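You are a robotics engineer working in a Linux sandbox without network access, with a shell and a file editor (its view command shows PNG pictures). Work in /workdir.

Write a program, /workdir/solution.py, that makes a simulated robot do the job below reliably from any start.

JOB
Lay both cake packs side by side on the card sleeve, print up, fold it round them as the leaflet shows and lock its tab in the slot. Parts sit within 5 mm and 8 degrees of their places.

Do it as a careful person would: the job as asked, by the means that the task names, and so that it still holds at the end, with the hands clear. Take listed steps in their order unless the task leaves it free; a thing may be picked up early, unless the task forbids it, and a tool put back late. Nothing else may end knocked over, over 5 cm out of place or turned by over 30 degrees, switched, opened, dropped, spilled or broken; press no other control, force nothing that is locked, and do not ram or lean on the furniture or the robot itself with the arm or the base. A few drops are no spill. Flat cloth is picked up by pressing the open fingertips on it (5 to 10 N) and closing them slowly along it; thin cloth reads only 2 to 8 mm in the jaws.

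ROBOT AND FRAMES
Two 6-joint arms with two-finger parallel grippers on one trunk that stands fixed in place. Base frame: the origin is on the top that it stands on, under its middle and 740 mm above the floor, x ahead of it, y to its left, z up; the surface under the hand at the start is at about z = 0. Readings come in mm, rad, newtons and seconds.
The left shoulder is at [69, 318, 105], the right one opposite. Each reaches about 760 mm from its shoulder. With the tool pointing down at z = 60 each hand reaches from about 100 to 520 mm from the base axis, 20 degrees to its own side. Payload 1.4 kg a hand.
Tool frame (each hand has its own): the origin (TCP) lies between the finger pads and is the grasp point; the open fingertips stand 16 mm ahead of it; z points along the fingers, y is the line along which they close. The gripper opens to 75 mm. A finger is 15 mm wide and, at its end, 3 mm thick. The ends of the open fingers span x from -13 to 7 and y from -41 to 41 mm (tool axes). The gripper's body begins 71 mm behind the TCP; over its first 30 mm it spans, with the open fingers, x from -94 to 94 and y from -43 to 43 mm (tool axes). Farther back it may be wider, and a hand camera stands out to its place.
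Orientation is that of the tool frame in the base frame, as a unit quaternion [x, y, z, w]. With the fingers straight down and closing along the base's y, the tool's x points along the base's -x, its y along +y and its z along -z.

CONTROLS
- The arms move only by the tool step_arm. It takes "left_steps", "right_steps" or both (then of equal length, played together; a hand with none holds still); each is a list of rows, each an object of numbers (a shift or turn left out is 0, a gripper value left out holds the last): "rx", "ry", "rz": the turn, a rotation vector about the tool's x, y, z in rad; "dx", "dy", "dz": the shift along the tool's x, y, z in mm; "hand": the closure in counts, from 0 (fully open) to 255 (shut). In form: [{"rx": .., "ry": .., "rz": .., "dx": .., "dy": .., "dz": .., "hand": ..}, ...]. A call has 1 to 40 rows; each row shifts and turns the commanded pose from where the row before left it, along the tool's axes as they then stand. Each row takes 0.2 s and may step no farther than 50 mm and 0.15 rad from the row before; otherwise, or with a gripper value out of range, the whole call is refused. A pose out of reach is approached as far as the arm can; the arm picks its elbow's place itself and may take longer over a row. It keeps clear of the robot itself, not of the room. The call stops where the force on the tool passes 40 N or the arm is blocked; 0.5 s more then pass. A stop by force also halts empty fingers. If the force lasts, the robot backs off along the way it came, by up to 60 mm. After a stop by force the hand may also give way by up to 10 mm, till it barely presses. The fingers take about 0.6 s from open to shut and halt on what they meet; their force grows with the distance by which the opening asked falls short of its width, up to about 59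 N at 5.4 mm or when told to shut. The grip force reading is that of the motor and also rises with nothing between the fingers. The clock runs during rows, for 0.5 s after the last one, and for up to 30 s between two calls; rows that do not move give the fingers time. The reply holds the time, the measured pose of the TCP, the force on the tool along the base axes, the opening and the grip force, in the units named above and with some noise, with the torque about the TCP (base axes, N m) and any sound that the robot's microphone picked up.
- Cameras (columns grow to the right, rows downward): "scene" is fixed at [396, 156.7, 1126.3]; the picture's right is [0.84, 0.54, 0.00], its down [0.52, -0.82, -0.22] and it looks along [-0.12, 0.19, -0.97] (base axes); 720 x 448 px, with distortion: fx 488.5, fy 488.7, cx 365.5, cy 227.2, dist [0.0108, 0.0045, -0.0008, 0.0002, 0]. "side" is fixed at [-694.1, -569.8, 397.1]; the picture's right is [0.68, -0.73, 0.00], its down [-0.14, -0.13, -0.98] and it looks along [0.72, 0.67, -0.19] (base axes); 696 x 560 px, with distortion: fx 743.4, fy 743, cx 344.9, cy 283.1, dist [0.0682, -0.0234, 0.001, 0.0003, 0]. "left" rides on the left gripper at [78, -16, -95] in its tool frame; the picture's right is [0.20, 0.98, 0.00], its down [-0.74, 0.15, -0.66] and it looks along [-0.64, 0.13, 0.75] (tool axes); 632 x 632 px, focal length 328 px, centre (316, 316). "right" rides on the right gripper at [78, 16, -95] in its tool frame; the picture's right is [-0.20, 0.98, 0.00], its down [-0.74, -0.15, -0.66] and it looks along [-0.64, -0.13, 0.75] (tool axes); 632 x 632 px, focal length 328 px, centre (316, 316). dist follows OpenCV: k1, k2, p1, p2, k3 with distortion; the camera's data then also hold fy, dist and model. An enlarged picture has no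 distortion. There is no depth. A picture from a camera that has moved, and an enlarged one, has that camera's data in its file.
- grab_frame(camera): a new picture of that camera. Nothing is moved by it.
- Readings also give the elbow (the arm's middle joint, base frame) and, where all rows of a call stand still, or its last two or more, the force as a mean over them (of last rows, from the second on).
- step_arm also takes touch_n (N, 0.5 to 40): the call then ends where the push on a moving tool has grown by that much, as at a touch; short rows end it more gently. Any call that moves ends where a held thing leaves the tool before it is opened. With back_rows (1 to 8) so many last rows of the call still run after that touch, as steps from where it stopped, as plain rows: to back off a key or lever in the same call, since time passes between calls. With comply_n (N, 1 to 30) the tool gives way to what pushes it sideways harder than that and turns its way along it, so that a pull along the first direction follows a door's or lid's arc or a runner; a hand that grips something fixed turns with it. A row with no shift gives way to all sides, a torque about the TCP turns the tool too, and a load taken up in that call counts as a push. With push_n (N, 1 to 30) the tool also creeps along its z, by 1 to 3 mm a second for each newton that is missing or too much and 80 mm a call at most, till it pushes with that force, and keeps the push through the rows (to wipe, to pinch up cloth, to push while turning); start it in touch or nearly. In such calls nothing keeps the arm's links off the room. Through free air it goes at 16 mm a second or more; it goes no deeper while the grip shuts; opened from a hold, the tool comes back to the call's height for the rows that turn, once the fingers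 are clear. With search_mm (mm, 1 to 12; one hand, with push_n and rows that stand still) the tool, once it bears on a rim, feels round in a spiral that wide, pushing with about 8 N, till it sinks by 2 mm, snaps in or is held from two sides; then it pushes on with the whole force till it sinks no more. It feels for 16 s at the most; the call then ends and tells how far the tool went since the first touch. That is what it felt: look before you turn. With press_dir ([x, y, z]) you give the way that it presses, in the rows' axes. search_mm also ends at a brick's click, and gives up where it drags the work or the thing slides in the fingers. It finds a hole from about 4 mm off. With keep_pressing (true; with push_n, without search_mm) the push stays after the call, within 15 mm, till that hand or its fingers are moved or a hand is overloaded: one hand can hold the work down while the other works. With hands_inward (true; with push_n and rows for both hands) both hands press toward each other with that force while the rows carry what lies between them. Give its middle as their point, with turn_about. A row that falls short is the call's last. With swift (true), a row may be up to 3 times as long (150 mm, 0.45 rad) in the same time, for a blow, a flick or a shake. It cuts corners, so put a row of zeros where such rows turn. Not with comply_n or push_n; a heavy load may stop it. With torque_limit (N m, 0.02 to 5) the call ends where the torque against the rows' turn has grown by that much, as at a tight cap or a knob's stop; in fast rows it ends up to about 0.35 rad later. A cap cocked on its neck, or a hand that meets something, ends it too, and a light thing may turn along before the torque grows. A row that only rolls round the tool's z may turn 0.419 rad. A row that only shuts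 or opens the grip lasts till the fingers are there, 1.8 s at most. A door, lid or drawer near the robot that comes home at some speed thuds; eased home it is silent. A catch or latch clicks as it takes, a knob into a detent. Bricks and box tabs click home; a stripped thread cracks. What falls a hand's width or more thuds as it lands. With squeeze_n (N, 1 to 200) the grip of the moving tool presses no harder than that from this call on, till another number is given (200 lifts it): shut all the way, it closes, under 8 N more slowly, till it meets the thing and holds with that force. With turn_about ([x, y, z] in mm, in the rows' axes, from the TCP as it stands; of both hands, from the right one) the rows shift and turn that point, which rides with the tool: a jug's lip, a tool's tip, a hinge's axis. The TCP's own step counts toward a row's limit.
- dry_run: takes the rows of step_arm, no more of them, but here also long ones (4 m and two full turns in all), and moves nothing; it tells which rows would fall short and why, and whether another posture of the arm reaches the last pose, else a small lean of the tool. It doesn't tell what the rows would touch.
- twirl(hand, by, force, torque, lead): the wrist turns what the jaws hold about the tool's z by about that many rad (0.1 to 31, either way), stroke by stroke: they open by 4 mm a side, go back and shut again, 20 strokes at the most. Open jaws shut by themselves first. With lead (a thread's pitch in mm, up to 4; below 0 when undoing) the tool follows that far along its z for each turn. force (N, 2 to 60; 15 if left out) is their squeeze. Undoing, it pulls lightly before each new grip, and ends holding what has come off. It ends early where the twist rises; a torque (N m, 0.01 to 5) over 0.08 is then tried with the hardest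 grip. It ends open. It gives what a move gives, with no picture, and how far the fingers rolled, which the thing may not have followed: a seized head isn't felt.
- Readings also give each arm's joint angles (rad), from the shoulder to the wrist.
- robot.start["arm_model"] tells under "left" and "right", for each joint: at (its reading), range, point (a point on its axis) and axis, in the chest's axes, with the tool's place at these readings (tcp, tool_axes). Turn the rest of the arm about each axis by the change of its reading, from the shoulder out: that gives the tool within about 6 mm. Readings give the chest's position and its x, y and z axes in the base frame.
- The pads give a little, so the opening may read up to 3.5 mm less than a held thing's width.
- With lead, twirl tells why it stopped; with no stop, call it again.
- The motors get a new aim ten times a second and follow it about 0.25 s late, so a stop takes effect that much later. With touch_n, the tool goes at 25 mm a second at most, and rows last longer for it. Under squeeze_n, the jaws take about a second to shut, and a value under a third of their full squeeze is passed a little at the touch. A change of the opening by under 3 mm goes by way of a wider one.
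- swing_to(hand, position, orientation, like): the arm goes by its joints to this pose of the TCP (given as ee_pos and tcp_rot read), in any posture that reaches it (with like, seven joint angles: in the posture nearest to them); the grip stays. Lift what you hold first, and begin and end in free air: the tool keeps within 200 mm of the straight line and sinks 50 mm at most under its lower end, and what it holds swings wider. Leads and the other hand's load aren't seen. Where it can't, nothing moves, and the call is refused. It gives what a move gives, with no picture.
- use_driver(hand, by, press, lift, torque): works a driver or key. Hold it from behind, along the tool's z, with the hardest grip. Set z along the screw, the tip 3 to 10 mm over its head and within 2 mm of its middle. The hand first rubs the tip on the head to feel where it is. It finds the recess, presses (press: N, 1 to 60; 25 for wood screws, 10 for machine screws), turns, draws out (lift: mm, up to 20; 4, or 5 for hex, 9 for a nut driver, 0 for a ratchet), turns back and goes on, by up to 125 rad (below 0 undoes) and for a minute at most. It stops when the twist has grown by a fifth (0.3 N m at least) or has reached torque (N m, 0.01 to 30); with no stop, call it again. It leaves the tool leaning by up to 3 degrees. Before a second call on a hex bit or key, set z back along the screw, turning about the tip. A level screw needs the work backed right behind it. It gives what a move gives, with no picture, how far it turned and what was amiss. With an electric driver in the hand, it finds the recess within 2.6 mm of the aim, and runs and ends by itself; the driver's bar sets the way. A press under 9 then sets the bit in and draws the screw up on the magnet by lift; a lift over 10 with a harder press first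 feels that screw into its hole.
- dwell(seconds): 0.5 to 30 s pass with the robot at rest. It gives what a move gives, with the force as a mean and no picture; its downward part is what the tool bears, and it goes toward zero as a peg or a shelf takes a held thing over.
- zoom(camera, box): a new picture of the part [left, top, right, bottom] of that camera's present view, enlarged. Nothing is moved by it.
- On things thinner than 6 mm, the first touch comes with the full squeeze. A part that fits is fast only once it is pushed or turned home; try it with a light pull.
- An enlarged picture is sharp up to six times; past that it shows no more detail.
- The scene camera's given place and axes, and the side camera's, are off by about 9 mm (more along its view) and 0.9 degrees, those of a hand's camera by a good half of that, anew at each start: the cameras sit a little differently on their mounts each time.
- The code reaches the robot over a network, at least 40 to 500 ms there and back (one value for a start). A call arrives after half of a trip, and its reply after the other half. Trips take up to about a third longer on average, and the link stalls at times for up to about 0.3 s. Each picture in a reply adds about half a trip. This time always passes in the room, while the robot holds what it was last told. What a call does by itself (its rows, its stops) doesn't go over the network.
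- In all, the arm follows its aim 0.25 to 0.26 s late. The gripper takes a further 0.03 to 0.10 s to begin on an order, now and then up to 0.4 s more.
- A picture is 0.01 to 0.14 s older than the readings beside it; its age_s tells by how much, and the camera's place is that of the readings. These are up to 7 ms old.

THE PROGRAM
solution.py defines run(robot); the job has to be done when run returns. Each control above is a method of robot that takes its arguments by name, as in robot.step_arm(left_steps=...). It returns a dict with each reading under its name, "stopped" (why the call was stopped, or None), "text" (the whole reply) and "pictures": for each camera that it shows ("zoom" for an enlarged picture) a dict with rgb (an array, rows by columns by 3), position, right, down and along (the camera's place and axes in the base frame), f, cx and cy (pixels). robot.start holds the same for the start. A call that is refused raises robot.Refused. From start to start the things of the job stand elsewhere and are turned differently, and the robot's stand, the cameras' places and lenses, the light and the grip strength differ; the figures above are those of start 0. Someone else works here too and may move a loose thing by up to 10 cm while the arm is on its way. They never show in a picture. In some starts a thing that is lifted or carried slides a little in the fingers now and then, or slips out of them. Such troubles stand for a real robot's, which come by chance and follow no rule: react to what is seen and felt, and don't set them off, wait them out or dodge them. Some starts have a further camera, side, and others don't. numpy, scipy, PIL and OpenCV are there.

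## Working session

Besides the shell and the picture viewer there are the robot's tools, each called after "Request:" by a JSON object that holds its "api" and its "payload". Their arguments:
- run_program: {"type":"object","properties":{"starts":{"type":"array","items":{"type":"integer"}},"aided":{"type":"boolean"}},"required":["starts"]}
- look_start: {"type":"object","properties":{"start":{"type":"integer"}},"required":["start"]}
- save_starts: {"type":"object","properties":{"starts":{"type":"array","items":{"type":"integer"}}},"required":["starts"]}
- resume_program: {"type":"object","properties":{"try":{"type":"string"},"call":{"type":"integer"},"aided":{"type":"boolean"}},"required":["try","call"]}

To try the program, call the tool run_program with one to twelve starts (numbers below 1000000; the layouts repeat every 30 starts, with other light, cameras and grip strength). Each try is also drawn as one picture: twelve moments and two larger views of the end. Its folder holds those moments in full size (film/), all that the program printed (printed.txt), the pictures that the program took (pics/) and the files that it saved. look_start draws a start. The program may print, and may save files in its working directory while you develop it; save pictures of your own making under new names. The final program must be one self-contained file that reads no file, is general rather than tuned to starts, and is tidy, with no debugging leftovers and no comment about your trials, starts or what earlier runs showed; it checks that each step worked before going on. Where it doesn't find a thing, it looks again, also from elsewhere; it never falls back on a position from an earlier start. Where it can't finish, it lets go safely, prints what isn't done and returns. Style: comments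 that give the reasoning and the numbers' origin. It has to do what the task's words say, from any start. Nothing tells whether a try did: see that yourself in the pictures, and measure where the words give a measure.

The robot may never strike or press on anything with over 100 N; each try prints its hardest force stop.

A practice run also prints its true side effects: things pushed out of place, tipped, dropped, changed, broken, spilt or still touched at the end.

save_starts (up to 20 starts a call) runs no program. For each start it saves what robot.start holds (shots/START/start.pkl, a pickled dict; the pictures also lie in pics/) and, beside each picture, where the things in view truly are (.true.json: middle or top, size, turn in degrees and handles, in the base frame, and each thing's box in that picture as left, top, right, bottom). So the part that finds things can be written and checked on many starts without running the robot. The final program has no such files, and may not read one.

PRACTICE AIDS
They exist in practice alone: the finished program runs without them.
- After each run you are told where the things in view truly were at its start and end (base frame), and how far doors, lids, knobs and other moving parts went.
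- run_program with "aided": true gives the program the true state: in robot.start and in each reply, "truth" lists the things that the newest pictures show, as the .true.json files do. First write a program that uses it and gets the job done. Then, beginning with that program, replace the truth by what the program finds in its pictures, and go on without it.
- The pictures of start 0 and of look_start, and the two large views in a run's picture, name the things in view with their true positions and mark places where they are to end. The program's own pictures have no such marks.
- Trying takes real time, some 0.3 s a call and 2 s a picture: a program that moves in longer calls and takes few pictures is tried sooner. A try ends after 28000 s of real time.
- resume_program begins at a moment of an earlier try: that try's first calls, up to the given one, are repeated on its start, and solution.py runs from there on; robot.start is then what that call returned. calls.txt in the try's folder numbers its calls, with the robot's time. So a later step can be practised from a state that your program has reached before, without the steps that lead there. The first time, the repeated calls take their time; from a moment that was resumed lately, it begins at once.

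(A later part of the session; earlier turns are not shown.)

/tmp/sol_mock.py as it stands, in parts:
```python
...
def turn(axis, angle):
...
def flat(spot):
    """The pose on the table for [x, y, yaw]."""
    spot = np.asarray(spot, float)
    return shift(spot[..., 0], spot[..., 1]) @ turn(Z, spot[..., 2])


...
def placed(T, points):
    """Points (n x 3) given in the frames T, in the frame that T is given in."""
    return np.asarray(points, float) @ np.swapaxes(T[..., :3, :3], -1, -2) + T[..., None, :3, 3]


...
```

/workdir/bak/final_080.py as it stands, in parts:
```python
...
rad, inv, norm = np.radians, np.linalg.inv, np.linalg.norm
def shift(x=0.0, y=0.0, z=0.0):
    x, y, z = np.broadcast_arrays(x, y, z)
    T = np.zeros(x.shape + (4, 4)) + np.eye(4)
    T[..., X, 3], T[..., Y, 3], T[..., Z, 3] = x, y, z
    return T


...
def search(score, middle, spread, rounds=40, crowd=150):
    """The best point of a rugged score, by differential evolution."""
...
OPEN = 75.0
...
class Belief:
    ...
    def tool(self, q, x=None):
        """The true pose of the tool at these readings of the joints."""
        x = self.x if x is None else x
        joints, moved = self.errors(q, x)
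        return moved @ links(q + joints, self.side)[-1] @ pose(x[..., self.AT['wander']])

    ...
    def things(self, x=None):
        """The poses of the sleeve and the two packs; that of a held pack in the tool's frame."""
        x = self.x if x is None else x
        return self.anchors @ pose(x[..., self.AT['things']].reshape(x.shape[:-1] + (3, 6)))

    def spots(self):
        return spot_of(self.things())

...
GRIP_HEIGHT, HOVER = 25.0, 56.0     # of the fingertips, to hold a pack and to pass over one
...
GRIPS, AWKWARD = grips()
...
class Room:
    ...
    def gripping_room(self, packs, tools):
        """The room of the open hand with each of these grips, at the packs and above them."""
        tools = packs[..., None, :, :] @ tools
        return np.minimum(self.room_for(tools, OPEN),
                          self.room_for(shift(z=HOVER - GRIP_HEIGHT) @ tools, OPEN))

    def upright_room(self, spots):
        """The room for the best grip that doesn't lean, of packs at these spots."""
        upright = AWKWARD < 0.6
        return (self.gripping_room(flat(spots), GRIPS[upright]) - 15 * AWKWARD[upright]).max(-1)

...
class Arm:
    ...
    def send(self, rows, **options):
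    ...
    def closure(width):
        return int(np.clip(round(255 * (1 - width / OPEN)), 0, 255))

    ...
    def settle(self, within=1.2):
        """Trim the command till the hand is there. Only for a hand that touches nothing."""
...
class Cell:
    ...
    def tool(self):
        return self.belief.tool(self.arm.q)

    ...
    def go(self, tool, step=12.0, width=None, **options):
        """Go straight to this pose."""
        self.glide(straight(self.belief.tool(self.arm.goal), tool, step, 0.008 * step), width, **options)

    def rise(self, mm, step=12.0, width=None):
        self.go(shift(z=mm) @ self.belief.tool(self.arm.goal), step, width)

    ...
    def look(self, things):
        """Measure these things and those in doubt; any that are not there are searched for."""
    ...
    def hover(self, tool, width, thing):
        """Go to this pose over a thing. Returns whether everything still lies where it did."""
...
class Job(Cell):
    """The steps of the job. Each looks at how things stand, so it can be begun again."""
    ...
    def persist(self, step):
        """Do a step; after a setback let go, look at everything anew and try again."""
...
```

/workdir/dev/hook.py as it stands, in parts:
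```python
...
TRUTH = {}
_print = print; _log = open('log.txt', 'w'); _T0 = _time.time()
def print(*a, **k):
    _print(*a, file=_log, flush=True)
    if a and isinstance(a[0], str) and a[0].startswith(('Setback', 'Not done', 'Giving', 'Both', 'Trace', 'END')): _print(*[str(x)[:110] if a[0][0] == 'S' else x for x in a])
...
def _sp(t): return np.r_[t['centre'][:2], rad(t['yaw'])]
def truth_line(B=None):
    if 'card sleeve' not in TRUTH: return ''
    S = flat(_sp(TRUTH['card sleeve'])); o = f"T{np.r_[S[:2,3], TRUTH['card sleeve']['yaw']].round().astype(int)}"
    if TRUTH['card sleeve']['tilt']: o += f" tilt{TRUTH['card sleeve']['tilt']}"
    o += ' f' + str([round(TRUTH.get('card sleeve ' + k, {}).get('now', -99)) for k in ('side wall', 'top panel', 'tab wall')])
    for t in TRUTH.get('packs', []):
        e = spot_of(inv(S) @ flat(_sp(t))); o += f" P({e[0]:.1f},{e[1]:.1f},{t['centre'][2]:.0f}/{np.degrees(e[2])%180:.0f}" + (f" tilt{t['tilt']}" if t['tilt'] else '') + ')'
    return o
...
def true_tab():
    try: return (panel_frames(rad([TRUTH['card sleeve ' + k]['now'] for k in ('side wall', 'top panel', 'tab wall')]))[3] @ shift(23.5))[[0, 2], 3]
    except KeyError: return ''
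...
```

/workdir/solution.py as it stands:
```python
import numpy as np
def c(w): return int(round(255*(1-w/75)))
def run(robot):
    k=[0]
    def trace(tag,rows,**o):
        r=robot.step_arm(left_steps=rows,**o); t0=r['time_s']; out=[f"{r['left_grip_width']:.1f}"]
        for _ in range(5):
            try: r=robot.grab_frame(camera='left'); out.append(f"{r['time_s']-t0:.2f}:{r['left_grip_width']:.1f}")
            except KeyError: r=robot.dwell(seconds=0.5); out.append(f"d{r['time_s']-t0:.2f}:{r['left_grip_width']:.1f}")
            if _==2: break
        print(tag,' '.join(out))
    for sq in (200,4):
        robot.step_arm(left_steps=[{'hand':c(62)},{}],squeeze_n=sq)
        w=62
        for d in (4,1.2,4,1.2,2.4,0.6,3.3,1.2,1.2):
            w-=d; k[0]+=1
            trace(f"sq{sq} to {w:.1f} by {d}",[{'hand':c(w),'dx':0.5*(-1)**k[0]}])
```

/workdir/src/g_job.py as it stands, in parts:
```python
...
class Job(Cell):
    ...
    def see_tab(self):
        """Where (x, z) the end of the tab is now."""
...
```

```bash
cd /workdir; cp bak/final_080.py solution.py; cat > dev/nips.py <<'EOF'
import glob,re,sys,numpy as np
R=[]
for d in sorted(sum((glob.glob(p) for p in sys.argv[1:]),[])):
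    try: L=open(d+'/log.txt').read().split('\n')
    except FileNotFoundError: continue
    prev=None
    for l in L:
        if 'dbg missed' in l or 'Setback' in l or 'dbg square' in l: prev=None
        if 'dbg tab' not in l: continue
        try:
            t=[float(x) for x in re.search(r"true \[([^]]*)\]",l).group(1).split()]
            w=float(re.search(r" w([\d.]+)",l).group(1))
            B=[float(x) for x in re.search(r" B\[([^]]*)\]",l).group(1).split()]
            A=[float(x) for x in re.search(r" A\[([^]]*)\]",l).group(1).split()]
            m=re.search(r"T\[([^]]*)\][^f]* f\[([^]]*)\](.*)",l)
            P=sorted(float(x) for x in re.findall(r"P\((-?[\d.]+),",m.group(3))); f=[int(x) for x in m.group(2).split(',')]
            S=np.array([float(x) for x in m.group(1).split()])
        except Exception as e: prev=None; continue
        cur=dict(t=t,w=w,P=P,f=f,mid=(A[0]+B[0])/2,S=S,n=int(l.split()[0]))
        if prev and len(P)==2 and len(prev['P'])==2:
            a=np.radians(S[2]); ds=(S-prev['S'])[:2]@[np.cos(a),np.sin(a)]
            R.append((w-prev['w'],w,prev['t'][0],t[0]-prev['t'][0],prev['P'][0]-26-prev['t'][0],np.mean(P)-np.mean(prev['P']),ds,cur['mid']-prev['mid'],cur['n']-prev['n']))
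        prev=cur
R=np.array(R); np.set_printoptions(precision=1,suppress=True,linewidth=200)
print(len(R),'cols dw w tab0 dtab gap0 dpack dsleeve dmid ncalls')
for lo,hi in ((-9,-3.2),(-3.2,-2),(-2,-0.3),(-0.3,0.3),(0.3,9)):
  for g0,g1 in ((-9,2),(2,4),(4,6),(6,20)):
    s=R[(R[:,0]>lo)&(R[:,0]<=hi)&(R[:,4]>g0)&(R[:,4]<=g1)]
    if len(s): print(f"dw {lo}..{hi} gap {g0}..{g1} n={len(s):3d}",s.mean(0)[[0,3,4,5,6,7]],' share pushed>1.2: %.2f'%((s[:,5]+s[:,6])>1.2).mean(),' max',(s[:,5]+s[:,6]).max().round(1))
EOF
python3 dev/nips.py 'runs/07[0-9]_start*' 'runs/06[5-9]_start*'
```

```text
376 cols dw w tab0 dtab gap0 dpack dsleeve dmid ncalls
dw -9..-3.2 gap -9..2 n=  2 [-4.   0.8  1.8  0.3  0.  -1.2]  share pushed>1.2: 0.00  max 0.7
dw -9..-3.2 gap 2..4 n=  4 [-5.4  2.1  2.9  0.5  0.1 -0.6]  share pushed>1.2: 0.00  max 1.0
dw -9..-3.2 gap 4..6 n= 26 [-4.3  2.6  4.9  0.3  0.3 -0.6]  share pushed>1.2: 0.08  max 4.6
dw -9..-3.2 gap 6..20 n= 77 [-4.3  3.3  8.1  0.2  0.1  0.2]  share pushed>1.2: 0.03  max 7.4
dw -3.2..-2 gap 2..4 n= 19 [-2.8  0.9  3.2  0.8  0.8 -1.1]  share pushed>1.2: 0.16  max 18.6
dw -3.2..-2 gap 4..6 n= 23 [-2.7  1.7  4.8  0.2  0.3 -0.3]  share pushed>1.2: 0.04  max 7.5
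dw -3.2..-2 gap 6..20 n= 12 [-2.7  2.1  8.3  0.3  0.3  0.2]  share pushed>1.2: 0.08  max 5.4
dw -2..-0.3 gap -9..2 n= 24 [-0.9  0.2  1.6  0.7  0.5 -0.6]  share pushed>1.2: 0.21  max 10.0
dw -2..-0.3 gap 2..4 n= 35 [-1.1  0.6  2.8  0.2  0.4 -0.5]  share pushed>1.2: 0.06  max 9.0
dw -2..-0.3 gap 4..6 n= 24 [-1.2  1.   4.8  0.3  0.2 -0. ]  share pushed>1.2: 0.04  max 5.4
dw -2..-0.3 gap 6..20 n= 11 [-1.1  2.   7.2  0.   0.   0.3]  share pushed>1.2: 0.00  max 0.3
dw -0.3..0.3 gap -9..2 n= 32 [ 0.   0.   0.6 -0.   0.7  0.1]  share pushed>1.2: 0.34  max 3.2
dw -0.3..0.3 gap 2..4 n= 14 [ 0.  -0.3  3.  -0.1  0.1 -0.5]  share pushed>1.2: 0.00  max 0.0
dw -0.3..0.3 gap 4..6 n= 14 [ 0.   0.5  5.  -0.   0.2  0.1]  share pushed>1.2: 0.00  max 1.0
dw -0.3..0.3 gap 6..20 n= 34 [-0.   0.6 12.9 -0.   0.1  0.4]  share pushed>1.2: 0.00  max 0.4
dw 0.3..9 gap -9..2 n=  7 [ 1.9 -3.2  0.6  0.2  0.  -1. ]  share pushed>1.2: 0.00  max 1.1
dw 0.3..9 gap 2..4 n=  7 [ 1.7 -1.2  3.2  0.5  0.9 -0.6]  share pushed>1.2: 0.29  max 6.0
dw 0.3..9 gap 4..6 n=  3 [1.2 0.1 5.5 0.  0.  0.3]  share pushed>1.2: 0.00  max 0.0
dw 0.3..9 gap 6..20 n=  5 [ 2.4 -0.7 12.8 -0.2  0.2 -0.3]  share pushed>1.2: 0.00  max 0.0
```

```bash
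cd /workdir; cat dev/build.sh; cat > dev/gauge.py <<'EOF'

def run(robot):
    job = Job(robot); job.persist(Job.prepare); job.look([1, 2])
    sp = job.belief.spots()
    pack = 1 + int(np.argmax(job.room.upright_room(sp[1:])))
    T = job.belief.things()[pack]
    rooms = job.room.gripping_room(T, GRIPS) - 30 * AWKWARD
    grip = GRIPS[rooms.argmax()]
    job.hover(shift(z=HOVER - GRIP_HEIGHT) @ T @ grip, OPEN, pack)
    T = job.belief.things()[pack]
    job.go(shift(z=25) @ T @ grip); job.arm.settle(); job.go(T @ grip, 8); job.arm.settle()
    job.arm.grip(0, squeeze=15); job.arm.grip(OPEN)
    def where():
        r = robot.grab_frame(camera=job.arm.name)
        P = [np.array(t['centre'][:2]) for t in r['truth'] if t['name'] == 'cake pack']
        return min(P, key=lambda p: norm(p - T[:2, 3]))
    out = {}
    for rep in range(12):
        sq = (200, 5, 2)[rep % 3]; s = (-1) ** rep
        job.arm.grip(OPEN)
        job.go(T @ shift(0, s * 14, 0) @ grip, 3); job.arm.grip(72, squeeze=sq)
        ax = job.tool()[:2, Y]; p0 = where(); w = 72; ov = []
        for d in (4, 1.2, 1.2, 3.3, 1.2, 1.2):
            w -= d
            job.arm.send([{'hand': job.arm.closure(w), 'dz': 0.01}]); job.arm.send([{}])
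            ov.append(2 * abs((where() - p0) @ ax) - (72 - w))
        print(sq, np.round(ov, 0), round(job.arm.width - w, 1))
        job.arm.grip(OPEN); job.go(T @ grip, 3); job.arm.grip(0, squeeze=15)
    job.arm.grip(OPEN); job.rise(60)
EOF
cat bak/final_080.py dev/gauge.py > solution.py
```

```text
#!/bin/bash
# usage: build.sh [dev files...]
cd /workdir; cat src/[a-z]_*.py "$@" > solution.py; python3 -m py_compile solution.py && wc -l solution.py
```

Request:
{"api": "run_program", "payload": {"starts": [144,134,149], "aided": true}}

```text
start 144: the program ran to its end; ended at 313 s after 321 calls; force stops 0; side effects: none; picture: runs/083_start144/film.png
truly, at the start (base frame, mm): card sleeve middle [239.0, 244.0, 1.0], turned 131.0 degrees; cake pack middle [264.0, 397.0, 20.0], turned -53.0 degrees; cake pack middle [372.0, 430.0, 20.0], turned -41.0 degrees; card sleeve tab wall middle [86.0, 418.0, 8.0], turned to 20.0 degrees (shut 90.0, open 0.0); twin pack leaflet middle [361.0, -6.0, 133.0], turned -145.0 degrees; card sleeve top panel middle [135.0, 362.0, 1.0], turned to -0.0 degrees (shut 90.0, open 0.0); card sleeve side wall middle [184.0, 306.0, 1.0], turned to -0.0 degrees (shut 90.0, open 0.0)
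truly, at the end (base frame, mm): card sleeve middle [239.0, 244.0, 1.0], turned 131.0 degrees; cake pack middle [279.0, 345.0, 20.0], turned -52.0 degrees; cake pack middle [376.0, 425.0, 20.0], turned -41.0 degrees; card sleeve top panel middle [135.0, 362.0, 1.0], turned to -0.0 degrees (shut 90.0, open 0.0); twin pack leaflet middle [361.0, -6.0, 133.0], turned -145.0 degrees; card sleeve tab wall middle [86.0, 418.0, 8.0], turned to 20.0 degrees (shut 90.0, open 0.0)
truly, parts that move: card sleeve tab wall turns from 90 (shut) to 0 (open) degrees: 20 at the start, 20 to 20 on the way, 20 at the end; card sleeve top panel turns from 90 (shut) to 0 (open) degrees: -0 at the start, -0 to -0 on the way, -0 at the end; card sleeve side wall turns from 90 (shut) to 0 (open) degrees: -0 at the start, -0 to -0 on the way, -0 at the end
200 [ 2.  0. -1.  0. -1. -1.] 0.2
5 [ 2.  0. -1.  2.  0.  4.] -0.1
2 [ 2.  5.  4.  0. -1.  4.] 0.2
200 [2. 0. 2. 2. 0. 4.] -0.3
5 [ 0.  0. -1.  2.  0.  2.] 0.8
2 [-1.  3.  2. -1. -1.  2.] 0.2
200 [-1.  0. -1.  0.  0. -1.] -0.1
5 [2. 0. 2. 3. 2. 5.] -0.1
2 [0. 2. 2. 2. 3. 2.] 0.4
200 [ 0. -1. -1.  0. -1.  1.] -0.1
5 [ 0. -1. -2. -1. -1.  2.] 1.0
2 [2. 0. 5. 3. 2. 5.] 0.8

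start 134: the program ran to its end; ended at 338 s after 327 calls; force stops 0; side effects: none; picture: runs/083_start134/film.png
truly, at the start (base frame, mm): card sleeve middle [101.0, 138.0, 1.0], turned -120.0 degrees; cake pack middle [265.0, 219.0, 20.0], turned -147.0 degrees; cake pack middle [272.0, 417.0, 20.0], turned -161.0 degrees; twin pack leaflet middle [257.0, -39.0, 133.0], turned -138.0 degrees; card sleeve tab wall middle [-16.0, -61.0, 8.0], turned to 20.0 degrees (shut 90.0, open 0.0); card sleeve top panel middle [21.0, 3.0, 1.0], turned to -0.0 degrees (shut 90.0, open 0.0); card sleeve side wall middle [59.0, 67.0, 1.0], turned to -0.0 degrees (shut 90.0, open 0.0)
truly, at the end (base frame, mm): card sleeve middle [101.0, 138.0, 1.0], turned -120.0 degrees; cake pack middle [265.0, 219.0, 20.0], turned -147.0 degrees; cake pack middle [269.0, 416.0, 20.0], turned -160.0 degrees; twin pack leaflet middle [257.0, -39.0, 133.0], turned -138.0 degrees; card sleeve tab wall middle [-16.0, -61.0, 8.0], turned to 20.0 degrees (shut 90.0, open 0.0); card sleeve top panel middle [21.0, 3.0, 1.0], turned to -0.0 degrees (shut 90.0, open 0.0); card sleeve side wall middle [59.0, 67.0, 1.0], turned to -0.0 degrees (shut 90.0, open 0.0)
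truly, parts that move: card sleeve tab wall turns from 90 (shut) to 0 (open) degrees: 20 at the start, 20 to 20 on the way, 20 at the end; card sleeve top panel turns from 90 (shut) to 0 (open) degrees: -0 at the start, -0 to -0 on the way, -0 at the end; card sleeve side wall turns from 90 (shut) to 0 (open) degrees: -0 at the start, -0 to -0 on the way, -0 at the end
200 [4. 3. 2. 3. 2. 2.] 0.4
5 [2. 1. 4. 3. 2. 5.] 0.2
2 [ 2.  1.  2.  1. -0.  3.] -0.4
200 [-0. -1. -0.  1. -0.  1.] -0.1
5 [2. 3. 4. 2. 4. 6.] 0.0
2 [ 0. -1.  2.  1. -0.  3.] 2.9
200 [0. 1. 2. 3. 2. 2.] 0.4
5 [ 0.  1. -0.  1.  2.  1.] 0.9
2 [2. 1. 4. 3. 2. 4.] 0.7
200 [2. 1. 2. 3. 2. 3.] -0.1
5 [0. 4. 2. 6. 4. 3.] 0.8
2 [2. 3. 4. 2. 1. 4.] 0.0

start 149: the program ran to its end; ended at 398 s after 323 calls; force stops 0; side effects: none; picture: runs/083_start149/film.png
truly, at the start (base frame, mm): card sleeve middle [228.0, 286.0, 1.0], turned -135.0 degrees; cake pack middle [390.0, 533.0, 20.0], turned 119.0 degrees; cake pack middle [517.0, 381.0, 20.0], turned 135.0 degrees; twin pack leaflet middle [391.0, 76.0, 133.0], turned -137.0 degrees; card sleeve side wall middle [170.0, 228.0, 1.0], turned to -0.0 degrees (shut 90.0, open 0.0)
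truly, at the end (base frame, mm): card sleeve middle [228.0, 286.0, 1.0], turned -135.0 degrees; cake pack middle [391.0, 534.0, 20.0], turned 119.0 degrees; cake pack middle [517.0, 381.0, 20.0], turned 135.0 degrees; twin pack leaflet middle [391.0, 76.0, 133.0], turned -137.0 degrees; card sleeve side wall middle [170.0, 228.0, 1.0], turned to -0.0 degrees (shut 90.0, open 0.0)
truly, parts that move: card sleeve side wall turns from 90 (shut) to 0 (open) degrees: -0 at the start, -0 to -0 on the way, -0 at the end; card sleeve top panel turns from 90 (shut) to 0 (open) degrees: -0 at the start, -0 to -0 on the way, -0 at the end; card sleeve tab wall turns from 90 (shut) to 0 (open) degrees: 20 at the start, 20 to 20 on the way, 20 at the end
200 [ 0. -1. -0.  1. -0. -1.] 0.5
5 [-2. -3.  2. -2. -2.  1.] 0.0
2 [ 1.  2.  3.  0. -1.  4.] 0.0
200 [ 0. -1.  1.  0. -1. -0.] 0.5
5 [ 2.  1. -0. -1. -2.  1.] -0.6
2 [-1. -1. -1. -3. -4. -0.] -0.2
200 [ 0. -1. -1. -1. -1. -0.] -0.4
5 [-2. -3. -0. -1. -0. -1.] 1.1
2 [ 0.  2.  1. -1. -2.  1.] 0.1
200 [0. 2. 1. 4. 3. 1.] 0.1
5 [-2. -2. -0.  1. -0.  0.] 0.0
2 [-2.  1.  3.  1. -0.  3.] 0.1
```

```bash
cd /workdir; cp bak/final_080.py solution.py; cat >> dev/nips.py <<'EOF'
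EOF
python3 - <<'EOF'
s=open('/workdir/dev/nips.py').read()
s=s.replace("        prev=cur\n","""            if R[-1][5]+R[-1][6]>2.9: print(d[5:],cur['n'],'w %.1f>%.1f'%(prev['w'],w),'tab',prev['t'],t,'f',prev['f'],f,'far %.0f>%.0f'%(prev['P'][0],P[0]),'ds %.1f'%ds,'dyaw',S[2]-prev['S'][2],'dmid %.1f'%R[-1][7],'calls',R[-1][8])
        prev=cur
""")
s=s[:s.index('R=np.array(R)')]
open('/workdir/dev/nips2.py','w').write(s)
EOF
python3 dev/nips2.py 'runs/07[0-9]_start*' 'runs/06[5-9]_start*'; sed -n '90,140p' dev/hook.py | cut -c1-200 | grep -n "FORCES\|pickle"; ls runs/079_start144 | grep -v "^ov\|^see"
```

```text
065_start84 181 w 53.3>49.1 tab [-52.8, 6.4] [-45.6, 0.8] f [88, 90, 82] [88, 92, 89] far -20>-16 ds 5.4 dyaw 0.0 dmid -3.8 calls 2
066_start87 154 w 46.2>46.6 tab [-48.0, 4.8] [-49.4, 2.8] f [88, 90, 88] [88, 90, 86] far -18>-18 ds 3.6 dyaw 0.0 dmid -2.6 calls 2
066_start88 220 w 47.4>50.1 tab [-47.3, 6.1] [-45.2, 3.2] f [88, 90, 89] [88, 91, 91] far -19>-15 ds 2.8 dyaw 0.0 dmid -2.1 calls 2
069_start93 233 w 50.1>39.3 tab [-48.3, 2.4] [-45.5, 0.9] f [82, 97, 81] [83, 96, 85] far -15>-15 ds 9.5 dyaw 0.0 dmid -7.4 calls 2
072_start103 251 w 49.3>47.9 tab [-48.6, 5.3] [-50.4, 5.7] f [86, 92, 85] [84, 93, 81] far -18>-17 ds 4.2 dyaw 0.0 dmid -3.5 calls 2
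072_start98 215 w 52.9>48.8 tab [-48.5, 5.7] [-50.8, 3.8] f [86, 92, 85] [85, 93, 81] far -17>-16 ds 3.5 dyaw 0.0 dmid -5.5 calls 2
074_start104 216 w 51.5>49.3 tab [-46.7, 3.6] [-45.1, 3.5] f [88, 91, 89] [87, 92, 90] far -19>-16 ds 0.0 dyaw 0.0 dmid 0.1 calls 2
074_start115 242 w 50.6>39.8 tab [-47.5, 2.9] [-45.3, 0.7] f [87, 92, 87] [87, 93, 89] far -19>-16 ds 13.0 dyaw 1.0 dmid -10.3 calls 2
074_start116 206 w 52.2>49.4 tab [-50.9, 3.8] [-50.6, 4.4] f [88, 91, 83] [84, 94, 80] far -19>-16 ds 2.2 dyaw -1.0 dmid -2.1 calls 2
077_start139 231 w 52.9>50.6 tab [-50.2, 7.8] [-56.1, 8.5] f [88, 88, 87] [87, 89, 78] far -19>-18 ds 7.0 dyaw 0.0 dmid -6.6 calls 2
077_start141 341 w 49.0>46.1 tab [-48.4, 7.4] [-44.9, 5.9] f [88, 89, 89] [85, 92, 90] far -19>-16 ds 0.0 dyaw 0.0 dmid 1.3 calls 2
077_start143 261 w 49.0>46.1 tab [-49.9, 8.6] [-65.6, 11.7] f [90, 86, 90] [93, 83, 71] far -21>-17 ds 14.4 dyaw 0.0 dmid -16.4 calls 3
078_start134 356 w 44.9>43.8 tab [-46.6, 4.7] [-47.2, 5.3] f [89, 89, 91] [90, 88, 91] far -19>-16 ds 2.8 dyaw 0.0 dmid -1.4 calls 2
078_start141 283 w 51.5>50.2 tab [-46.8, 5.8] [-53.3, 7.7] f [88, 90, 90] [85, 92, 79] far -19>-15 ds 6.0 dyaw 1.0 dmid -5.8 calls 3
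079_start144 219 w 46.0>44.7 tab [-47.2, 6.8] [-52.9, 6.2] f [88, 89, 90] [89, 88, 83] far -19>-16 ds 5.9 dyaw -2.0 dmid -5.3 calls 3
079_start178 198 w 47.5>46.0 tab [-50.5, 8.9] [-51.1, 6.5] f [92, 84, 90] [90, 87, 86] far -22>-21 ds 4.2 dyaw 0.0 dmid -3.6 calls 2
079_start178 214 w 41.8>41.8 tab [-46.6, 3.2] [-46.6, 3.4] f [90, 88, 92] [90, 88, 92] far -20>-20 ds 2.8 dyaw 0.0 dmid 0.2 calls 2
14:class Pk(pickle.Pickler):
28:    u = pickle.Unpickler(gzip.open(fn)); u.persistent_load = lambda k: robot if k == 'robot' else globals()[k]
calls.txt
ck012_bring_sleeve.pkl
ck070_lay_packs.pkl
ck155_snug_packs.pkl
ck167_lock.pkl
ck197_push_over.pkl
ck209_tuck_in.pkl
film
film.png
lag.pkl
log.txt
pics
printed.txt
solution.py
```

```bash
cd /workdir; python3 - <<'EOF'
s=open('dev/gauge.py').read()
s=s.replace("sq = (200, 5, 2)[rep % 3]; s","mode = 'BCD'[rep % 3]; sq = 200; s")
s=s.replace("job.arm.send([{'hand': job.arm.closure(w), 'dz': 0.01}]); job.arm.send([{}])",
"""h = {'hand': job.arm.closure(w)}; m = [{'dz': 0.3}, {'dz': -0.6}, {'dz': 0.3}]
            job.arm.send({'B': [{**h, **r} for r in m], 'C': [{**h, **m[0]}, m[1], m[2]], 'D': [h]}[mode]); late = job.arm.width - w
            if abs(late) > 1.2: job.arm.send([{}]); lates.append(round(late, 1))""")
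s=s.replace("ov = []","ov = []; lates = []").replace("print(sq, np.round(ov, 0), round(job.arm.width - w, 1))","out.setdefault(mode, []).extend(np.round(ov).astype(int).tolist()); out.setdefault(mode + 'late', []).extend(lates)")
s+="    for k in sorted(out): print(k, *out[k])\n"
open('dev/gauge.py','w').write(s)
EOF
cat bak/final_080.py dev/gauge.py > solution.py; python3 -m py_compile solution.py
```

```text
(no output)
```

Request:
{"api": "run_program", "payload": {"starts": [143,141,115,139], "aided": true}}

```text
start 143: the program ran to its end; ended at 353 s after 253 calls; force stops 0; side effects: none; picture: runs/084_start143/film.png
truly, at the start (base frame, mm): card sleeve middle [162.0, 171.0, 1.0], turned -178.0 degrees; cake pack middle [233.0, 328.0, 20.0], turned -167.0 degrees; cake pack middle [371.0, 417.0, 20.0], turned -95.0 degrees; twin pack leaflet middle [416.0, 67.0, 133.0], turned -147.0 degrees; card sleeve side wall middle [80.0, 168.0, 1.0], turned to -0.0 degrees (shut 90.0, open 0.0); card sleeve top panel middle [5.0, 166.0, 1.0], turned to -0.0 degrees (shut 90.0, open 0.0)
truly, at the end (base frame, mm): card sleeve middle [162.0, 171.0, 1.0], turned -178.0 degrees; cake pack middle [233.0, 328.0, 20.0], turned -167.0 degrees; cake pack middle [373.0, 468.0, 20.0], turned -94.0 degrees; twin pack leaflet middle [416.0, 67.0, 133.0], turned -147.0 degrees; card sleeve side wall middle [80.0, 168.0, 1.0], turned to -0.0 degrees (shut 90.0, open 0.0)
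truly, parts that move: card sleeve side wall turns from 90 (shut) to 0 (open) degrees: -0 at the start, -0 to -0 on the way, -0 at the end; card sleeve top panel turns from 90 (shut) to 0 (open) degrees: -0 at the start, -0 to -0 on the way, -0 at the end; card sleeve tab wall turns from 90 (shut) to 0 (open) degrees: 20 at the start, 20 to 20 on the way, 20 at the end
B 2 1 0 2 1 0 0 1 0 0 1 2 0 -1 0 0 1 2 0 -1 0 0 1 0
Blate
C 0 -1 0 0 -1 0 0 3 4 2 3 2 2 1 0 0 -1 -2 2 1 0 2 1 2
Clate
D 0 1 0 0 -1 0 -2 -1 -2 -2 -1 -2 0 -1 -2 0 -1 0 2 1 0 0 -1 2
Dlate

start 141: the program ran to its end; ended at 285 s after 251 calls; force stops 0; side effects: none; picture: runs/084_start141/film.png
truly, at the start (base frame, mm): card sleeve middle [134.0, 188.0, 1.0], turned -92.0 degrees; cake pack middle [221.0, 357.0, 20.0], turned 124.0 degrees; cake pack middle [279.0, 547.0, 20.0], turned -89.0 degrees; card sleeve tab wall middle [127.0, -43.0, 8.0], turned to 20.0 degrees (shut 90.0, open 0.0); twin pack leaflet middle [425.0, 227.0, 133.0], turned -94.0 degrees; card sleeve top panel middle [129.0, 31.0, 1.0], turned to -0.0 degrees (shut 90.0, open 0.0)
truly, at the end (base frame, mm): card sleeve middle [134.0, 188.0, 1.0], turned -92.0 degrees; cake pack middle [221.0, 357.0, 20.0], turned 124.0 degrees; cake pack middle [280.0, 544.0, 20.0], turned -89.0 degrees; twin pack leaflet middle [425.0, 227.0, 133.0], turned -94.0 degrees; card sleeve tab wall middle [127.0, -43.0, 8.0], turned to 20.0 degrees (shut 90.0, open 0.0); card sleeve top panel middle [129.0, 31.0, 1.0], turned to -0.0 degrees (shut 90.0, open 0.0)
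truly, parts that move: card sleeve tab wall turns from 90 (shut) to 0 (open) degrees: 20 at the start, 20 to 20 on the way, 20 at the end; card sleeve top panel turns from 90 (shut) to 0 (open) degrees: -0 at the start, -0 to -0 on the way, -0 at the end; card sleeve side wall turns from 90 (shut) to 0 (open) degrees: -0 at the start, -0 to -0 on the way, -0 at the end
B 0 1 0 2 1 0 0 -1 0 0 -1 2 0 -1 -2 0 -1 0 -2 -3 -2 -2 -3 -2
Blate
C 0 3 2 2 1 2 0 -1 -2 0 -1 0 0 1 2 0 1 0 2 1 2 2 3 2
Clate
D 2 1 0 2 1 0 0 1 0 0 1 0 0 1 2 0 -1 0 0 -1 0 -2 -1 -2
Dlate

start 115: the program ran to its end; ended at 281 s after 252 calls; force stops 0; side effects: none; picture: runs/084_start115/film.png
truly, at the start (base frame, mm): card sleeve middle [128.0, 188.0, 1.0], turned -169.0 degrees; cake pack middle [286.0, 320.0, 20.0], turned 121.0 degrees; cake pack middle [371.0, 451.0, 20.0], turned 163.0 degrees; twin pack leaflet middle [414.0, 54.0, 133.0], turned -119.0 degrees; card sleeve side wall middle [47.0, 172.0, 1.0], turned to -0.0 degrees (shut 90.0, open 0.0)
truly, at the end (base frame, mm): card sleeve middle [128.0, 188.0, 1.0], turned -169.0 degrees; cake pack middle [286.0, 320.0, 20.0], turned 121.0 degrees; cake pack middle [378.0, 448.0, 20.0], turned 164.0 degrees; twin pack leaflet middle [414.0, 54.0, 133.0], turned -119.0 degrees; card sleeve side wall middle [47.0, 172.0, 1.0], turned to -0.0 degrees (shut 90.0, open 0.0)
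truly, parts that move: card sleeve side wall turns from 90 (shut) to 0 (open) degrees: -0 at the start, -0 to -0 on the way, -0 at the end; card sleeve top panel turns from 90 (shut) to 0 (open) degrees: -0 at the start, -0 to -0 on the way, -0 at the end; card sleeve tab wall turns from 90 (shut) to 0 (open) degrees: 20 at the start, 20 to 20 on the way, 20 at the end
B 0 1 0 1 0 1 0 1 -1 0 -1 0 -2 -1 -3 0 -1 0 2 1 0 3 2 3
Blate
C 0 -1 -2 1 0 -1 0 1 0 1 0 1 0 1 2 3 2 3 0 -1 0 1 0 1
Clate
D 0 -1 0 1 0 1 0 -1 0 1 0 1 0 1 -1 2 1 0 -2 -1 -2 -1 -2 -1
Dlate

start 139: the program ran to its end; ended at 353 s after 253 calls; force stops 0; side effects: none; picture: runs/084_start139/film.png
truly, at the start (base frame, mm): card sleeve middle [70.0, -131.0, 1.0], turned 100.0 degrees; cake pack middle [191.0, -403.0, 20.0], turned 115.0 degrees; cake pack middle [46.0, -511.0, 20.0], turned -34.0 degrees; card sleeve tab wall middle [29.0, 97.0, 8.0], turned to 20.0 degrees (shut 90.0, open 0.0)
truly, at the end (base frame, mm): card sleeve middle [70.0, -131.0, 1.0], turned 100.0 degrees; cake pack middle [191.0, -403.0, 20.0], turned 115.0 degrees; cake pack middle [45.0, -509.0, 20.0], turned -34.0 degrees; twin pack leaflet middle [-189.0, -217.0, 133.0], turned 96.0 degrees; card sleeve tab wall middle [29.0, 97.0, 8.0], turned to 20.0 degrees (shut 90.0, open 0.0)
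truly, parts that move: card sleeve tab wall turns from 90 (shut) to 0 (open) degrees: 20 at the start, 20 to 20 on the way, 20 at the end; card sleeve side wall turns from 90 (shut) to 0 (open) degrees: -0 at the start, -0 to -0 on the way, -0 at the end; card sleeve top panel turns from 90 (shut) to 0 (open) degrees: -0 at the start, -0 to -0 on the way, -0 at the end
B 0 0 1 0 1 1 0 0 1 2 1 2 2 3 2 3 2 2 -1 2 1 2 2 1
Blate
C 0 4 2 2 4 2 -2 -1 -1 0 -1 1 0 2 4 5 4 2 0 2 2 2 4 2
Clate
D 2 2 1 0 1 2 2 2 1 3 4 2 3 2 4 5 4 3 0 -1 1 -1 1 0
Dlate
```

```bash
cd /workdir; cp bak/final_080.py solution.py; sed -n '90,160p' dev/hook.py | cut -c1-260; ls dev; for d in 079_start144 078_start141 077_start143 077_start139 078_start134; do ls runs/$d | grep tuck; done
```

```text
def debug(c, tag):
    if tag[0] == 'creased' and tag[1] != WALL_CREASING[3]: return
    if tag[0] in ('pinched', 'creased') and TRUTH: c.robot.grab_frame(camera=c.arm.name)
    if tag[0] == 'stroke': tag = f"stroke {tag[1] * [1, 1, 57.3]} read {tag[2] * [1, 1, 57.3]} true {spot_of(inv(BEFORE[0]) @ flat(_sp(TRUTH['card sleeve']))) * [1, 1, 57.3] if BEFORE else ''} N{tag[3]} way{tag[4]}"
    elif tag[0] == 'square' and TRUTH: c.robot.grab_frame(camera='scene'); tag = f'square {np.array(tag[1:])} true {true_tab()}'
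    elif tag[0] in ('tab', 'missed'): tag = f'{tag[0]} {np.array(tag[1:])} true {true_tab()}'
    print(c.robot.n, 'dbg', tag, tips_line(c), truth_line())
BEFORE = []
_press = Cell.press
def press(c, *a):
    r = _press(c, *a); BEFORE[:] = [flat(_sp(TRUTH['card sleeve']))] if 'card sleeve' in TRUTH else []; return r
Cell.press = press
Job.debug = debug
class Pk(pickle.Pickler):
    def persistent_id(s, o):
        if isinstance(o, Spy): return 'robot'
        if isinstance(o, type) and globals().get(o.__name__) is o and o.__name__ in 'Job Cell Arm Belief Room Table Slides Picture'.split(): return o.__name__
    def reducer_override(s, o):
        if isinstance(o, (Job, Arm, Belief, Room, Table, Slides, Picture)):
            d = dict(o.__dict__)
            if isinstance(o, Job): d['scenes'] = d['scenes'][:2]
            return copyreg._reconstructor, (type(o), object, None), d
        return NotImplemented
import copyreg, gzip
def checkpoint(c, name):
    with gzip.open(f'ck{c.robot.n:03d}_{name}.pkl', 'wb', compresslevel=1) as f: Pk(f).dump(c)
def restore(fn, robot):
    u = pickle.Unpickler(gzip.open(fn)); u.persistent_load = lambda k: robot if k == 'robot' else globals()[k]
    return u.load()
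def traced(cls, name, show=lambda c, a, r: ''):
    f = getattr(cls, name)
    def g(c, *a, **k):
        if name in ('bring_sleeve', 'lay_packs', 'snug_packs', 'lock', 'tuck_in', 'push_over', 'curl'): checkpoint(c, name)
        print(f"{c.robot.n} > {name} [{_time.time()-_T0:.0f}s]"); r = f(c, *a, **k); print(c.robot.n, '<', name, show(c, a, r)); return r
    setattr(cls, name, g)
for _n in 'bring_sleeve slide drag_out pick_up release lay_packs snug_packs crease lock push_over tuck_in let_go find see_folds'.split():
    if _n != 'find': traced(Job, _n, lambda c, a, r: tips_line(c) + ' ' + truth_line())
traced(Cell, 'press', lambda c, a, r: f'sunk {r[2,3]-a[0][2,3]:.1f} ' + tips_line(c))
_restate = Arm.restate
def restate(a):
    m = a.miss(); _restate(a); print(a.robot.n, f'restate {m:.1f} -> {a.miss():.1f}')
Arm.restate = restate
_settle = Arm.settle
def settle(a, within=1.2):
    m = a.miss(); n = a.robot.n; _settle(a, within); print(a.robot.n, f'settle {m:.1f} -> {a.miss():.1f} in {a.robot.n-n}')
Arm.settle = settle
_plan = Slides.plan
def plan(S, sleeve, packs):
    path, aside = _plan(S, sleeve, packs); f, cam = S.room.folding_room(path[[0, -1]])
    print('plan', path[0, :2], np.degrees(path[0, 2]).round(), '->', path[-1, :2], np.degrees(path[-1, 2]).round(), 'room', f, 'cam', cam[1], 'len %.0f' % S.apart(path[1:], path[:-1]).sum(), 'aside', aside)
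    return path, aside
Slides.plan = plan
_run = run
def run(robot):
    robot = Spy(robot)
    try:
        if RESUME:
            job = restore(RESUME[0], robot); robot.n = int(RESUME[0].split('/ck')[1][:3]); CELL[:] = [job]
            RESUME[1](job)
        else: _run(robot)
    except Exception: print(traceback.format_exc())
    print('END', robot.n, 'calls', f'{_time.time()-_T0:.0f}s', truth_line(), '|', belief_line(CELL[0]))
    pickle.dump((LOG, FORCES), open('lag.pkl', 'wb'))
build.sh
cal1.py
cal2.py
cal3.py
cal4.py
cal_006_start29.pkl
ck.py
drag.py
e1.py
e10.py
e11.py
e12.py
e13.py
e14.py
e15.py
e16.py
e17.py
e18.py
e19.py
e2.py
e20.py
e21.py
e22.py
e23.py
e24.py
e3.py
e4.py
e5.py
e6.py
e7.py
e8.py
e9.py
ed.py
ekf.py
final.sh
gauge.py
hook.py
kin.py
kin0.py
last.sh
leaf.py
lean.py
lib0.py
lib1.py
lib2.py
lk.sh
lk2.sh
log.sh
m.png
mock.py
mont.py
nips.py
nips2.py
ortho.py
ov_arm.py
overview.py
p1.py
p2.py
packs.sh
ph.py
plan.py
poses_006_start29.pkl
presses.py
px.py
py.py
r61.py
r_swing.py
replay.py
res.py
rp.py
rp2.py
rp3.py
rp4.py
rp5.py
survey.pkl
survey.py
t.py
t_guard.py
t_guard2.py
t_k.py
t_lock.py
t_plan.py
t_route.py
t_see.py
t_strokes.py
t_survey.py
tips.py
v73.png
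vis0.py
x_guard.py
x_reach.py
x_rot.py
ybias.py
ys.py
ck209_tuck_in.pkl
ck273_tuck_in.pkl
ck253_tuck_in.pkl
ck226_tuck_in.pkl
ck340_tuck_in.pkl
```

```bash
cd /workdir; cat > dev/x_nip.py <<'EOF'

def xnip(job):
    a = job.arm; out = {}
    def state():
        job.robot.grab_frame(camera=a.name)
        S = flat(_sp(TRUTH['card sleeve']))
        return S, np.mean([(inv(S) @ flat(_sp(t)))[0, 3] for t in TRUTH['packs']]), true_tab()
    for _ in range(3): job.see_tab()
    w = 57.0
    S0, p0, t = state()
    for cyc in range(60):
        mode = 'NSP'[cyc % 3]
        a.send([{}], squeeze_n=3 if mode == 'S' else 200); late = []
        for nw in np.array([4, 5.2, 8, 9.2]) * -1 + 57:
            tool = job.belief.tool(a.goal)
            lean = np.arcsin(STAGGER / nw) - np.arcsin(STAGGER / w)
            pivot = shift(*placed(tool, [[0, 0, TIP]])[0]) @ turn(Z, job.belief.spots()[SLEEVE, 2])
            goal = pivot @ turn(Y, -lean) @ inv(pivot) @ tool
            try:
                if mode == 'P':
                    job.go(goal, 4); a.send([{'hand': a.closure(nw)}])
                else: job.go(goal, 4, nw)
            except Setback as e: _print('sb', cyc, str(e)[:70]); job.go(goal, 4, nw)
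            if abs(a.width - nw) > 1.2: late.append(round(a.width - nw, 1)); a.send([{}])
            w = nw
        S, p, t = state(); ds = (inv(S0) @ S)[0, 3]
        out.setdefault(mode, []).append(f"{ds + p - p0:.0f}" + (str(late).replace(' ', '') if late else ''))
        if cyc % 10 == 0: _print(cyc, t, truth_line())
        try: job.nip(w, 57.0, ds, 0)
        except Setback as e: _print('sb open', cyc, str(e)[:70]); job.nip(57.0, 57.0, 0, 0)
        w = 57.0; S0, p0 = S, p
    for k in out: _print(k, *[x.replace('np.float64', '') for x in out[k]])
RESUME = ('/workdir/runs/079_start144/ck209_tuck_in.pkl', xnip)
EOF
bash dev/build.sh dev/hook.py dev/x_nip.py
```

```text
2416 solution.py
```

Request:
{"api": "resume_program", "payload": {"try": "079_start144", "call": 209, "aided": true}}

```text
start 144: the program ran to its end; ended at 902 s after 523 calls; force stops 0; side effects: sleeve top is still touched; sleeve end is still touched; picture: runs/085_start144/film.png
truly, at the start (base frame, mm): card sleeve middle [239.0, 244.0, 1.0], turned 131.0 degrees; cake pack middle [264.0, 397.0, 20.0], turned -53.0 degrees; cake pack middle [372.0, 430.0, 20.0], turned -41.0 degrees; card sleeve tab wall middle [86.0, 418.0, 8.0], turned to 20.0 degrees (shut 90.0, open 0.0); twin pack leaflet middle [361.0, -6.0, 133.0], turned -145.0 degrees; card sleeve top panel middle [135.0, 362.0, 1.0], turned to -0.0 degrees (shut 90.0, open 0.0); card sleeve side wall middle [184.0, 306.0, 1.0], turned to -0.0 degrees (shut 90.0, open 0.0)
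truly, at the end (base frame, mm): card sleeve middle [392.0, 415.0, 1.0], turned 117.0 degrees; cake pack middle [398.0, 401.0, 22.0], turned 27.0 degrees; cake pack middle [377.0, 447.0, 22.0], turned -153.0 degrees; card sleeve tab wall middle [413.0, 375.0, 42.0], turned to 75.7 degrees (shut 90.0, open 0.0); card sleeve top panel middle [385.0, 429.0, 53.0], turned to 90.7 degrees (shut 90.0, open 0.0); card sleeve side wall middle [362.0, 473.0, 22.0], turned to 79.8 degrees (shut 90.0, open 0.0); twin pack leaflet middle [361.0, -6.0, 133.0], turned -145.0 degrees
truly, parts that move: card sleeve tab wall turns from 90 (shut) to 0 (open) degrees: 20 at the start, 19.8 to 140.9 on the way, 75.7 at the end; card sleeve top panel turns from 90 (shut) to 0 (open) degrees: -0 at the start, -0.1 to 93.7 on the way, 90.7 at the end; card sleeve side wall turns from 90 (shut) to 0 (open) degrees: -0 at the start, -0 to 95.7 on the way, 79.8 at the end
0 [-48.3  12.8] T[395 409 117] f[85, 88, 88] P(-17.4,1.0,22/90) P(32.2,-0.7,22/90)
10 [-49.1  13.9] T[395 409 117] f[82, 91, 85] P(-16.5,0.6,22/90) P(33.1,-1.1,22/90)
20 [-49.8  16.6] T[395 409 117] f[81, 90, 84] P(-16.5,0.6,22/90) P(33.1,-1.1,22/90)
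30 [-49.6  13.2] T[395 410 117] f[82, 92, 83] P(-17.0,1.9,22/90) P(33.5,-0.3,22/90)
40 [-48.6  15.3] T[393 414 117] f[79, 94, 82] P(-15.2,1.0,22/90) P(34.4,-0.7,22/90)
50 [-48.6  18.1] T[393 414 117] f[80, 91, 85] P(-15.2,1.0,22/90) P(34.4,-0.7,22/90)
N 2[(-1.8),(-2.4),(-2.0)] 0 0 0[(5.6),(-1.4)] 0 0 0[(-2.0)] 0 0 0 0[(3.0)] 5 0 0 0 0 0 0[(2.8)] 0 0
S 0 0[(-1.3),(2.8),(-2.0)] 0 0 0 0[(2.6)] 0 0[(-1.8)] 0[(2.2),(2.7)] 0 1 0 0[(2.7)] 0 0 0 0 0[(3.4)] 0[(-2.0)] 0
P 0 0 0 0 0 0 0 0 0 0 0 0 0 0 0 0 0 0 2[(2.6)] 0
END 732 calls 1079s T[392 415 117] f[80, 91, 76] P(-15.2,1.0,22/90) P(35.3,-1.2,22/90) | B[401 407 117] f[91 82 84] P(-18.1,0.3,22/90) P(31.9,-2.0,22/90)
```

```bash
cd /workdir; python3 - <<'EOF'
s=open('dev/gauge.py').read()
i=s.index("    out = {}")
s=s[:i]+'''    out = {}; import time
    for rep in range(27):
        mode = 'FTP'[rep % 3]; s = (-1) ** rep
        job.arm.grip(OPEN)
        job.go(T @ shift(0, s * 14, 0) @ grip, 3); job.arm.send([{'hand': job.arm.closure(67)}])
        ax = job.tool()[:2, Y]; p0 = where(); lates = []
        for k in range(5):
            job.arm.send([{'hand': job.arm.closure(74.5)}])
            for w in (70.5, 69.3, 68.2, 67):
                h = {'hand': job.arm.closure(w)}; m = {'dz': 0.2 * (-1) ** k, 'rx': 0.002 * (-1) ** k}
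                job.arm.send({'F': [{**h, **m}], 'T': [{**h, **m}, {}, {}, {}], 'P': [h]}[mode]); late = job.arm.width - w
                if abs(late) > 1.2: job.arm.send([{}]); lates.append(int(round(late)))
                time.sleep(0.3)
        out.setdefault(mode, []).append(int(round(2 * abs((where() - p0) @ ax)))); out.setdefault(mode + 'late', []).extend(lates)
        job.arm.grip(OPEN); job.go(T @ grip, 3); job.arm.grip(0, squeeze=15)
    job.arm.grip(OPEN); job.rise(60)
    for k in sorted(out): print(k, *out[k])
'''
open('dev/gauge2.py','w').write(s)
EOF
cat bak/final_080.py dev/gauge2.py > solution.py; python3 -m py_compile solution.py
```

```text
(no output)
```

Request:
{"api": "run_program", "payload": {"starts": [143,141,115], "aided": true}}

```text
start 143: the program ran to its end; ended at 1520 s after 915 calls; force stops 0; side effects: none; picture: runs/086_start143/film.png
truly, at the start (base frame, mm): card sleeve middle [162.0, 171.0, 1.0], turned -178.0 degrees; cake pack middle [233.0, 328.0, 20.0], turned -167.0 degrees; cake pack middle [371.0, 417.0, 20.0], turned -95.0 degrees; twin pack leaflet middle [416.0, 67.0, 133.0], turned -147.0 degrees; card sleeve side wall middle [80.0, 168.0, 1.0], turned to -0.0 degrees (shut 90.0, open 0.0); card sleeve top panel middle [5.0, 166.0, 1.0], turned to -0.0 degrees (shut 90.0, open 0.0)
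truly, at the end (base frame, mm): card sleeve middle [162.0, 171.0, 1.0], turned -178.0 degrees; cake pack middle [233.0, 328.0, 20.0], turned -167.0 degrees; cake pack middle [371.0, 392.0, 20.0], turned -95.0 degrees; twin pack leaflet middle [416.0, 67.0, 133.0], turned -147.0 degrees; card sleeve side wall middle [80.0, 168.0, 1.0], turned to -0.0 degrees (shut 90.0, open 0.0); card sleeve top panel middle [5.0, 166.0, 1.0], turned to -0.0 degrees (shut 90.0, open 0.0)
truly, parts that move: card sleeve side wall turns from 90 (shut) to 0 (open) degrees: -0 at the start, -0 to -0 on the way, -0 at the end; card sleeve top panel turns from 90 (shut) to 0 (open) degrees: -0 at the start, -0 to -0 on the way, -0 at the end; card sleeve tab wall turns from 90 (shut) to 0 (open) degrees: 20 at the start, 20 to 20 on the way, 20 at the end
F 2 4 2 2 0 4 4 6 8
Flate
P 0 0 0 2 2 2 4 0 6
Plate
T 2 2 4 2 2 0 0 10 6
Tlate

start 141: the program ran to its end; ended at 1288 s after 912 calls; force stops 0; side effects: none; picture: runs/086_start141/film.png
truly, at the start (base frame, mm): card sleeve middle [134.0, 188.0, 1.0], turned -92.0 degrees; cake pack middle [221.0, 357.0, 20.0], turned 124.0 degrees; cake pack middle [279.0, 547.0, 20.0], turned -89.0 degrees; card sleeve tab wall middle [127.0, -43.0, 8.0], turned to 20.0 degrees (shut 90.0, open 0.0); twin pack leaflet middle [425.0, 227.0, 133.0], turned -94.0 degrees; card sleeve top panel middle [129.0, 31.0, 1.0], turned to -0.0 degrees (shut 90.0, open 0.0)
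truly, at the end (base frame, mm): card sleeve middle [134.0, 188.0, 1.0], turned -92.0 degrees; cake pack middle [221.0, 357.0, 20.0], turned 124.0 degrees; cake pack middle [282.0, 544.0, 20.0], turned -89.0 degrees; twin pack leaflet middle [425.0, 227.0, 133.0], turned -94.0 degrees; card sleeve tab wall middle [127.0, -43.0, 8.0], turned to 20.0 degrees (shut 90.0, open 0.0); card sleeve top panel middle [129.0, 31.0, 1.0], turned to -0.0 degrees (shut 90.0, open 0.0)
truly, parts that move: card sleeve tab wall turns from 90 (shut) to 0 (open) degrees: 20 at the start, 20 to 20 on the way, 20 at the end; card sleeve top panel turns from 90 (shut) to 0 (open) degrees: -0 at the start, -0 to -0 on the way, -0 at the end; card sleeve side wall turns from 90 (shut) to 0 (open) degrees: -0 at the start, -0 to -0 on the way, -0 at the end
F 2 2 2 4 4 2 2 2 6
Flate
P 2 0 0 0 2 2 0 0 8
Plate
T 0 4 2 2 4 0 4 2 2
Tlate

start 115: the program ran to its end; ended at 1307 s after 918 calls; force stops 0; side effects: none; picture: runs/086_start115/film.png
truly, at the start (base frame, mm): card sleeve middle [128.0, 188.0, 1.0], turned -169.0 degrees; cake pack middle [286.0, 320.0, 20.0], turned 121.0 degrees; cake pack middle [371.0, 451.0, 20.0], turned 163.0 degrees; twin pack leaflet middle [414.0, 54.0, 133.0], turned -119.0 degrees; card sleeve side wall middle [47.0, 172.0, 1.0], turned to -0.0 degrees (shut 90.0, open 0.0)
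truly, at the end (base frame, mm): card sleeve middle [128.0, 188.0, 1.0], turned -169.0 degrees; cake pack middle [286.0, 320.0, 20.0], turned 121.0 degrees; cake pack middle [390.0, 441.0, 20.0], turned 161.0 degrees; twin pack leaflet middle [414.0, 54.0, 133.0], turned -119.0 degrees; card sleeve side wall middle [47.0, 172.0, 1.0], turned to -0.0 degrees (shut 90.0, open 0.0)
truly, parts that move: card sleeve side wall turns from 90 (shut) to 0 (open) degrees: -0 at the start, -0 to -0 on the way, -0 at the end; card sleeve top panel turns from 90 (shut) to 0 (open) degrees: -0 at the start, -0 to -0 on the way, -0 at the end; card sleeve tab wall turns from 90 (shut) to 0 (open) degrees: 20 at the start, 20 to 20 on the way, 20 at the end
F 0 4 4 4 4 2 2 2 3
Flate
P 0 2 2 2 4 0 2 1 0
Plate
T 2 2 3 3 4 2 3 4 4
Tlate
```

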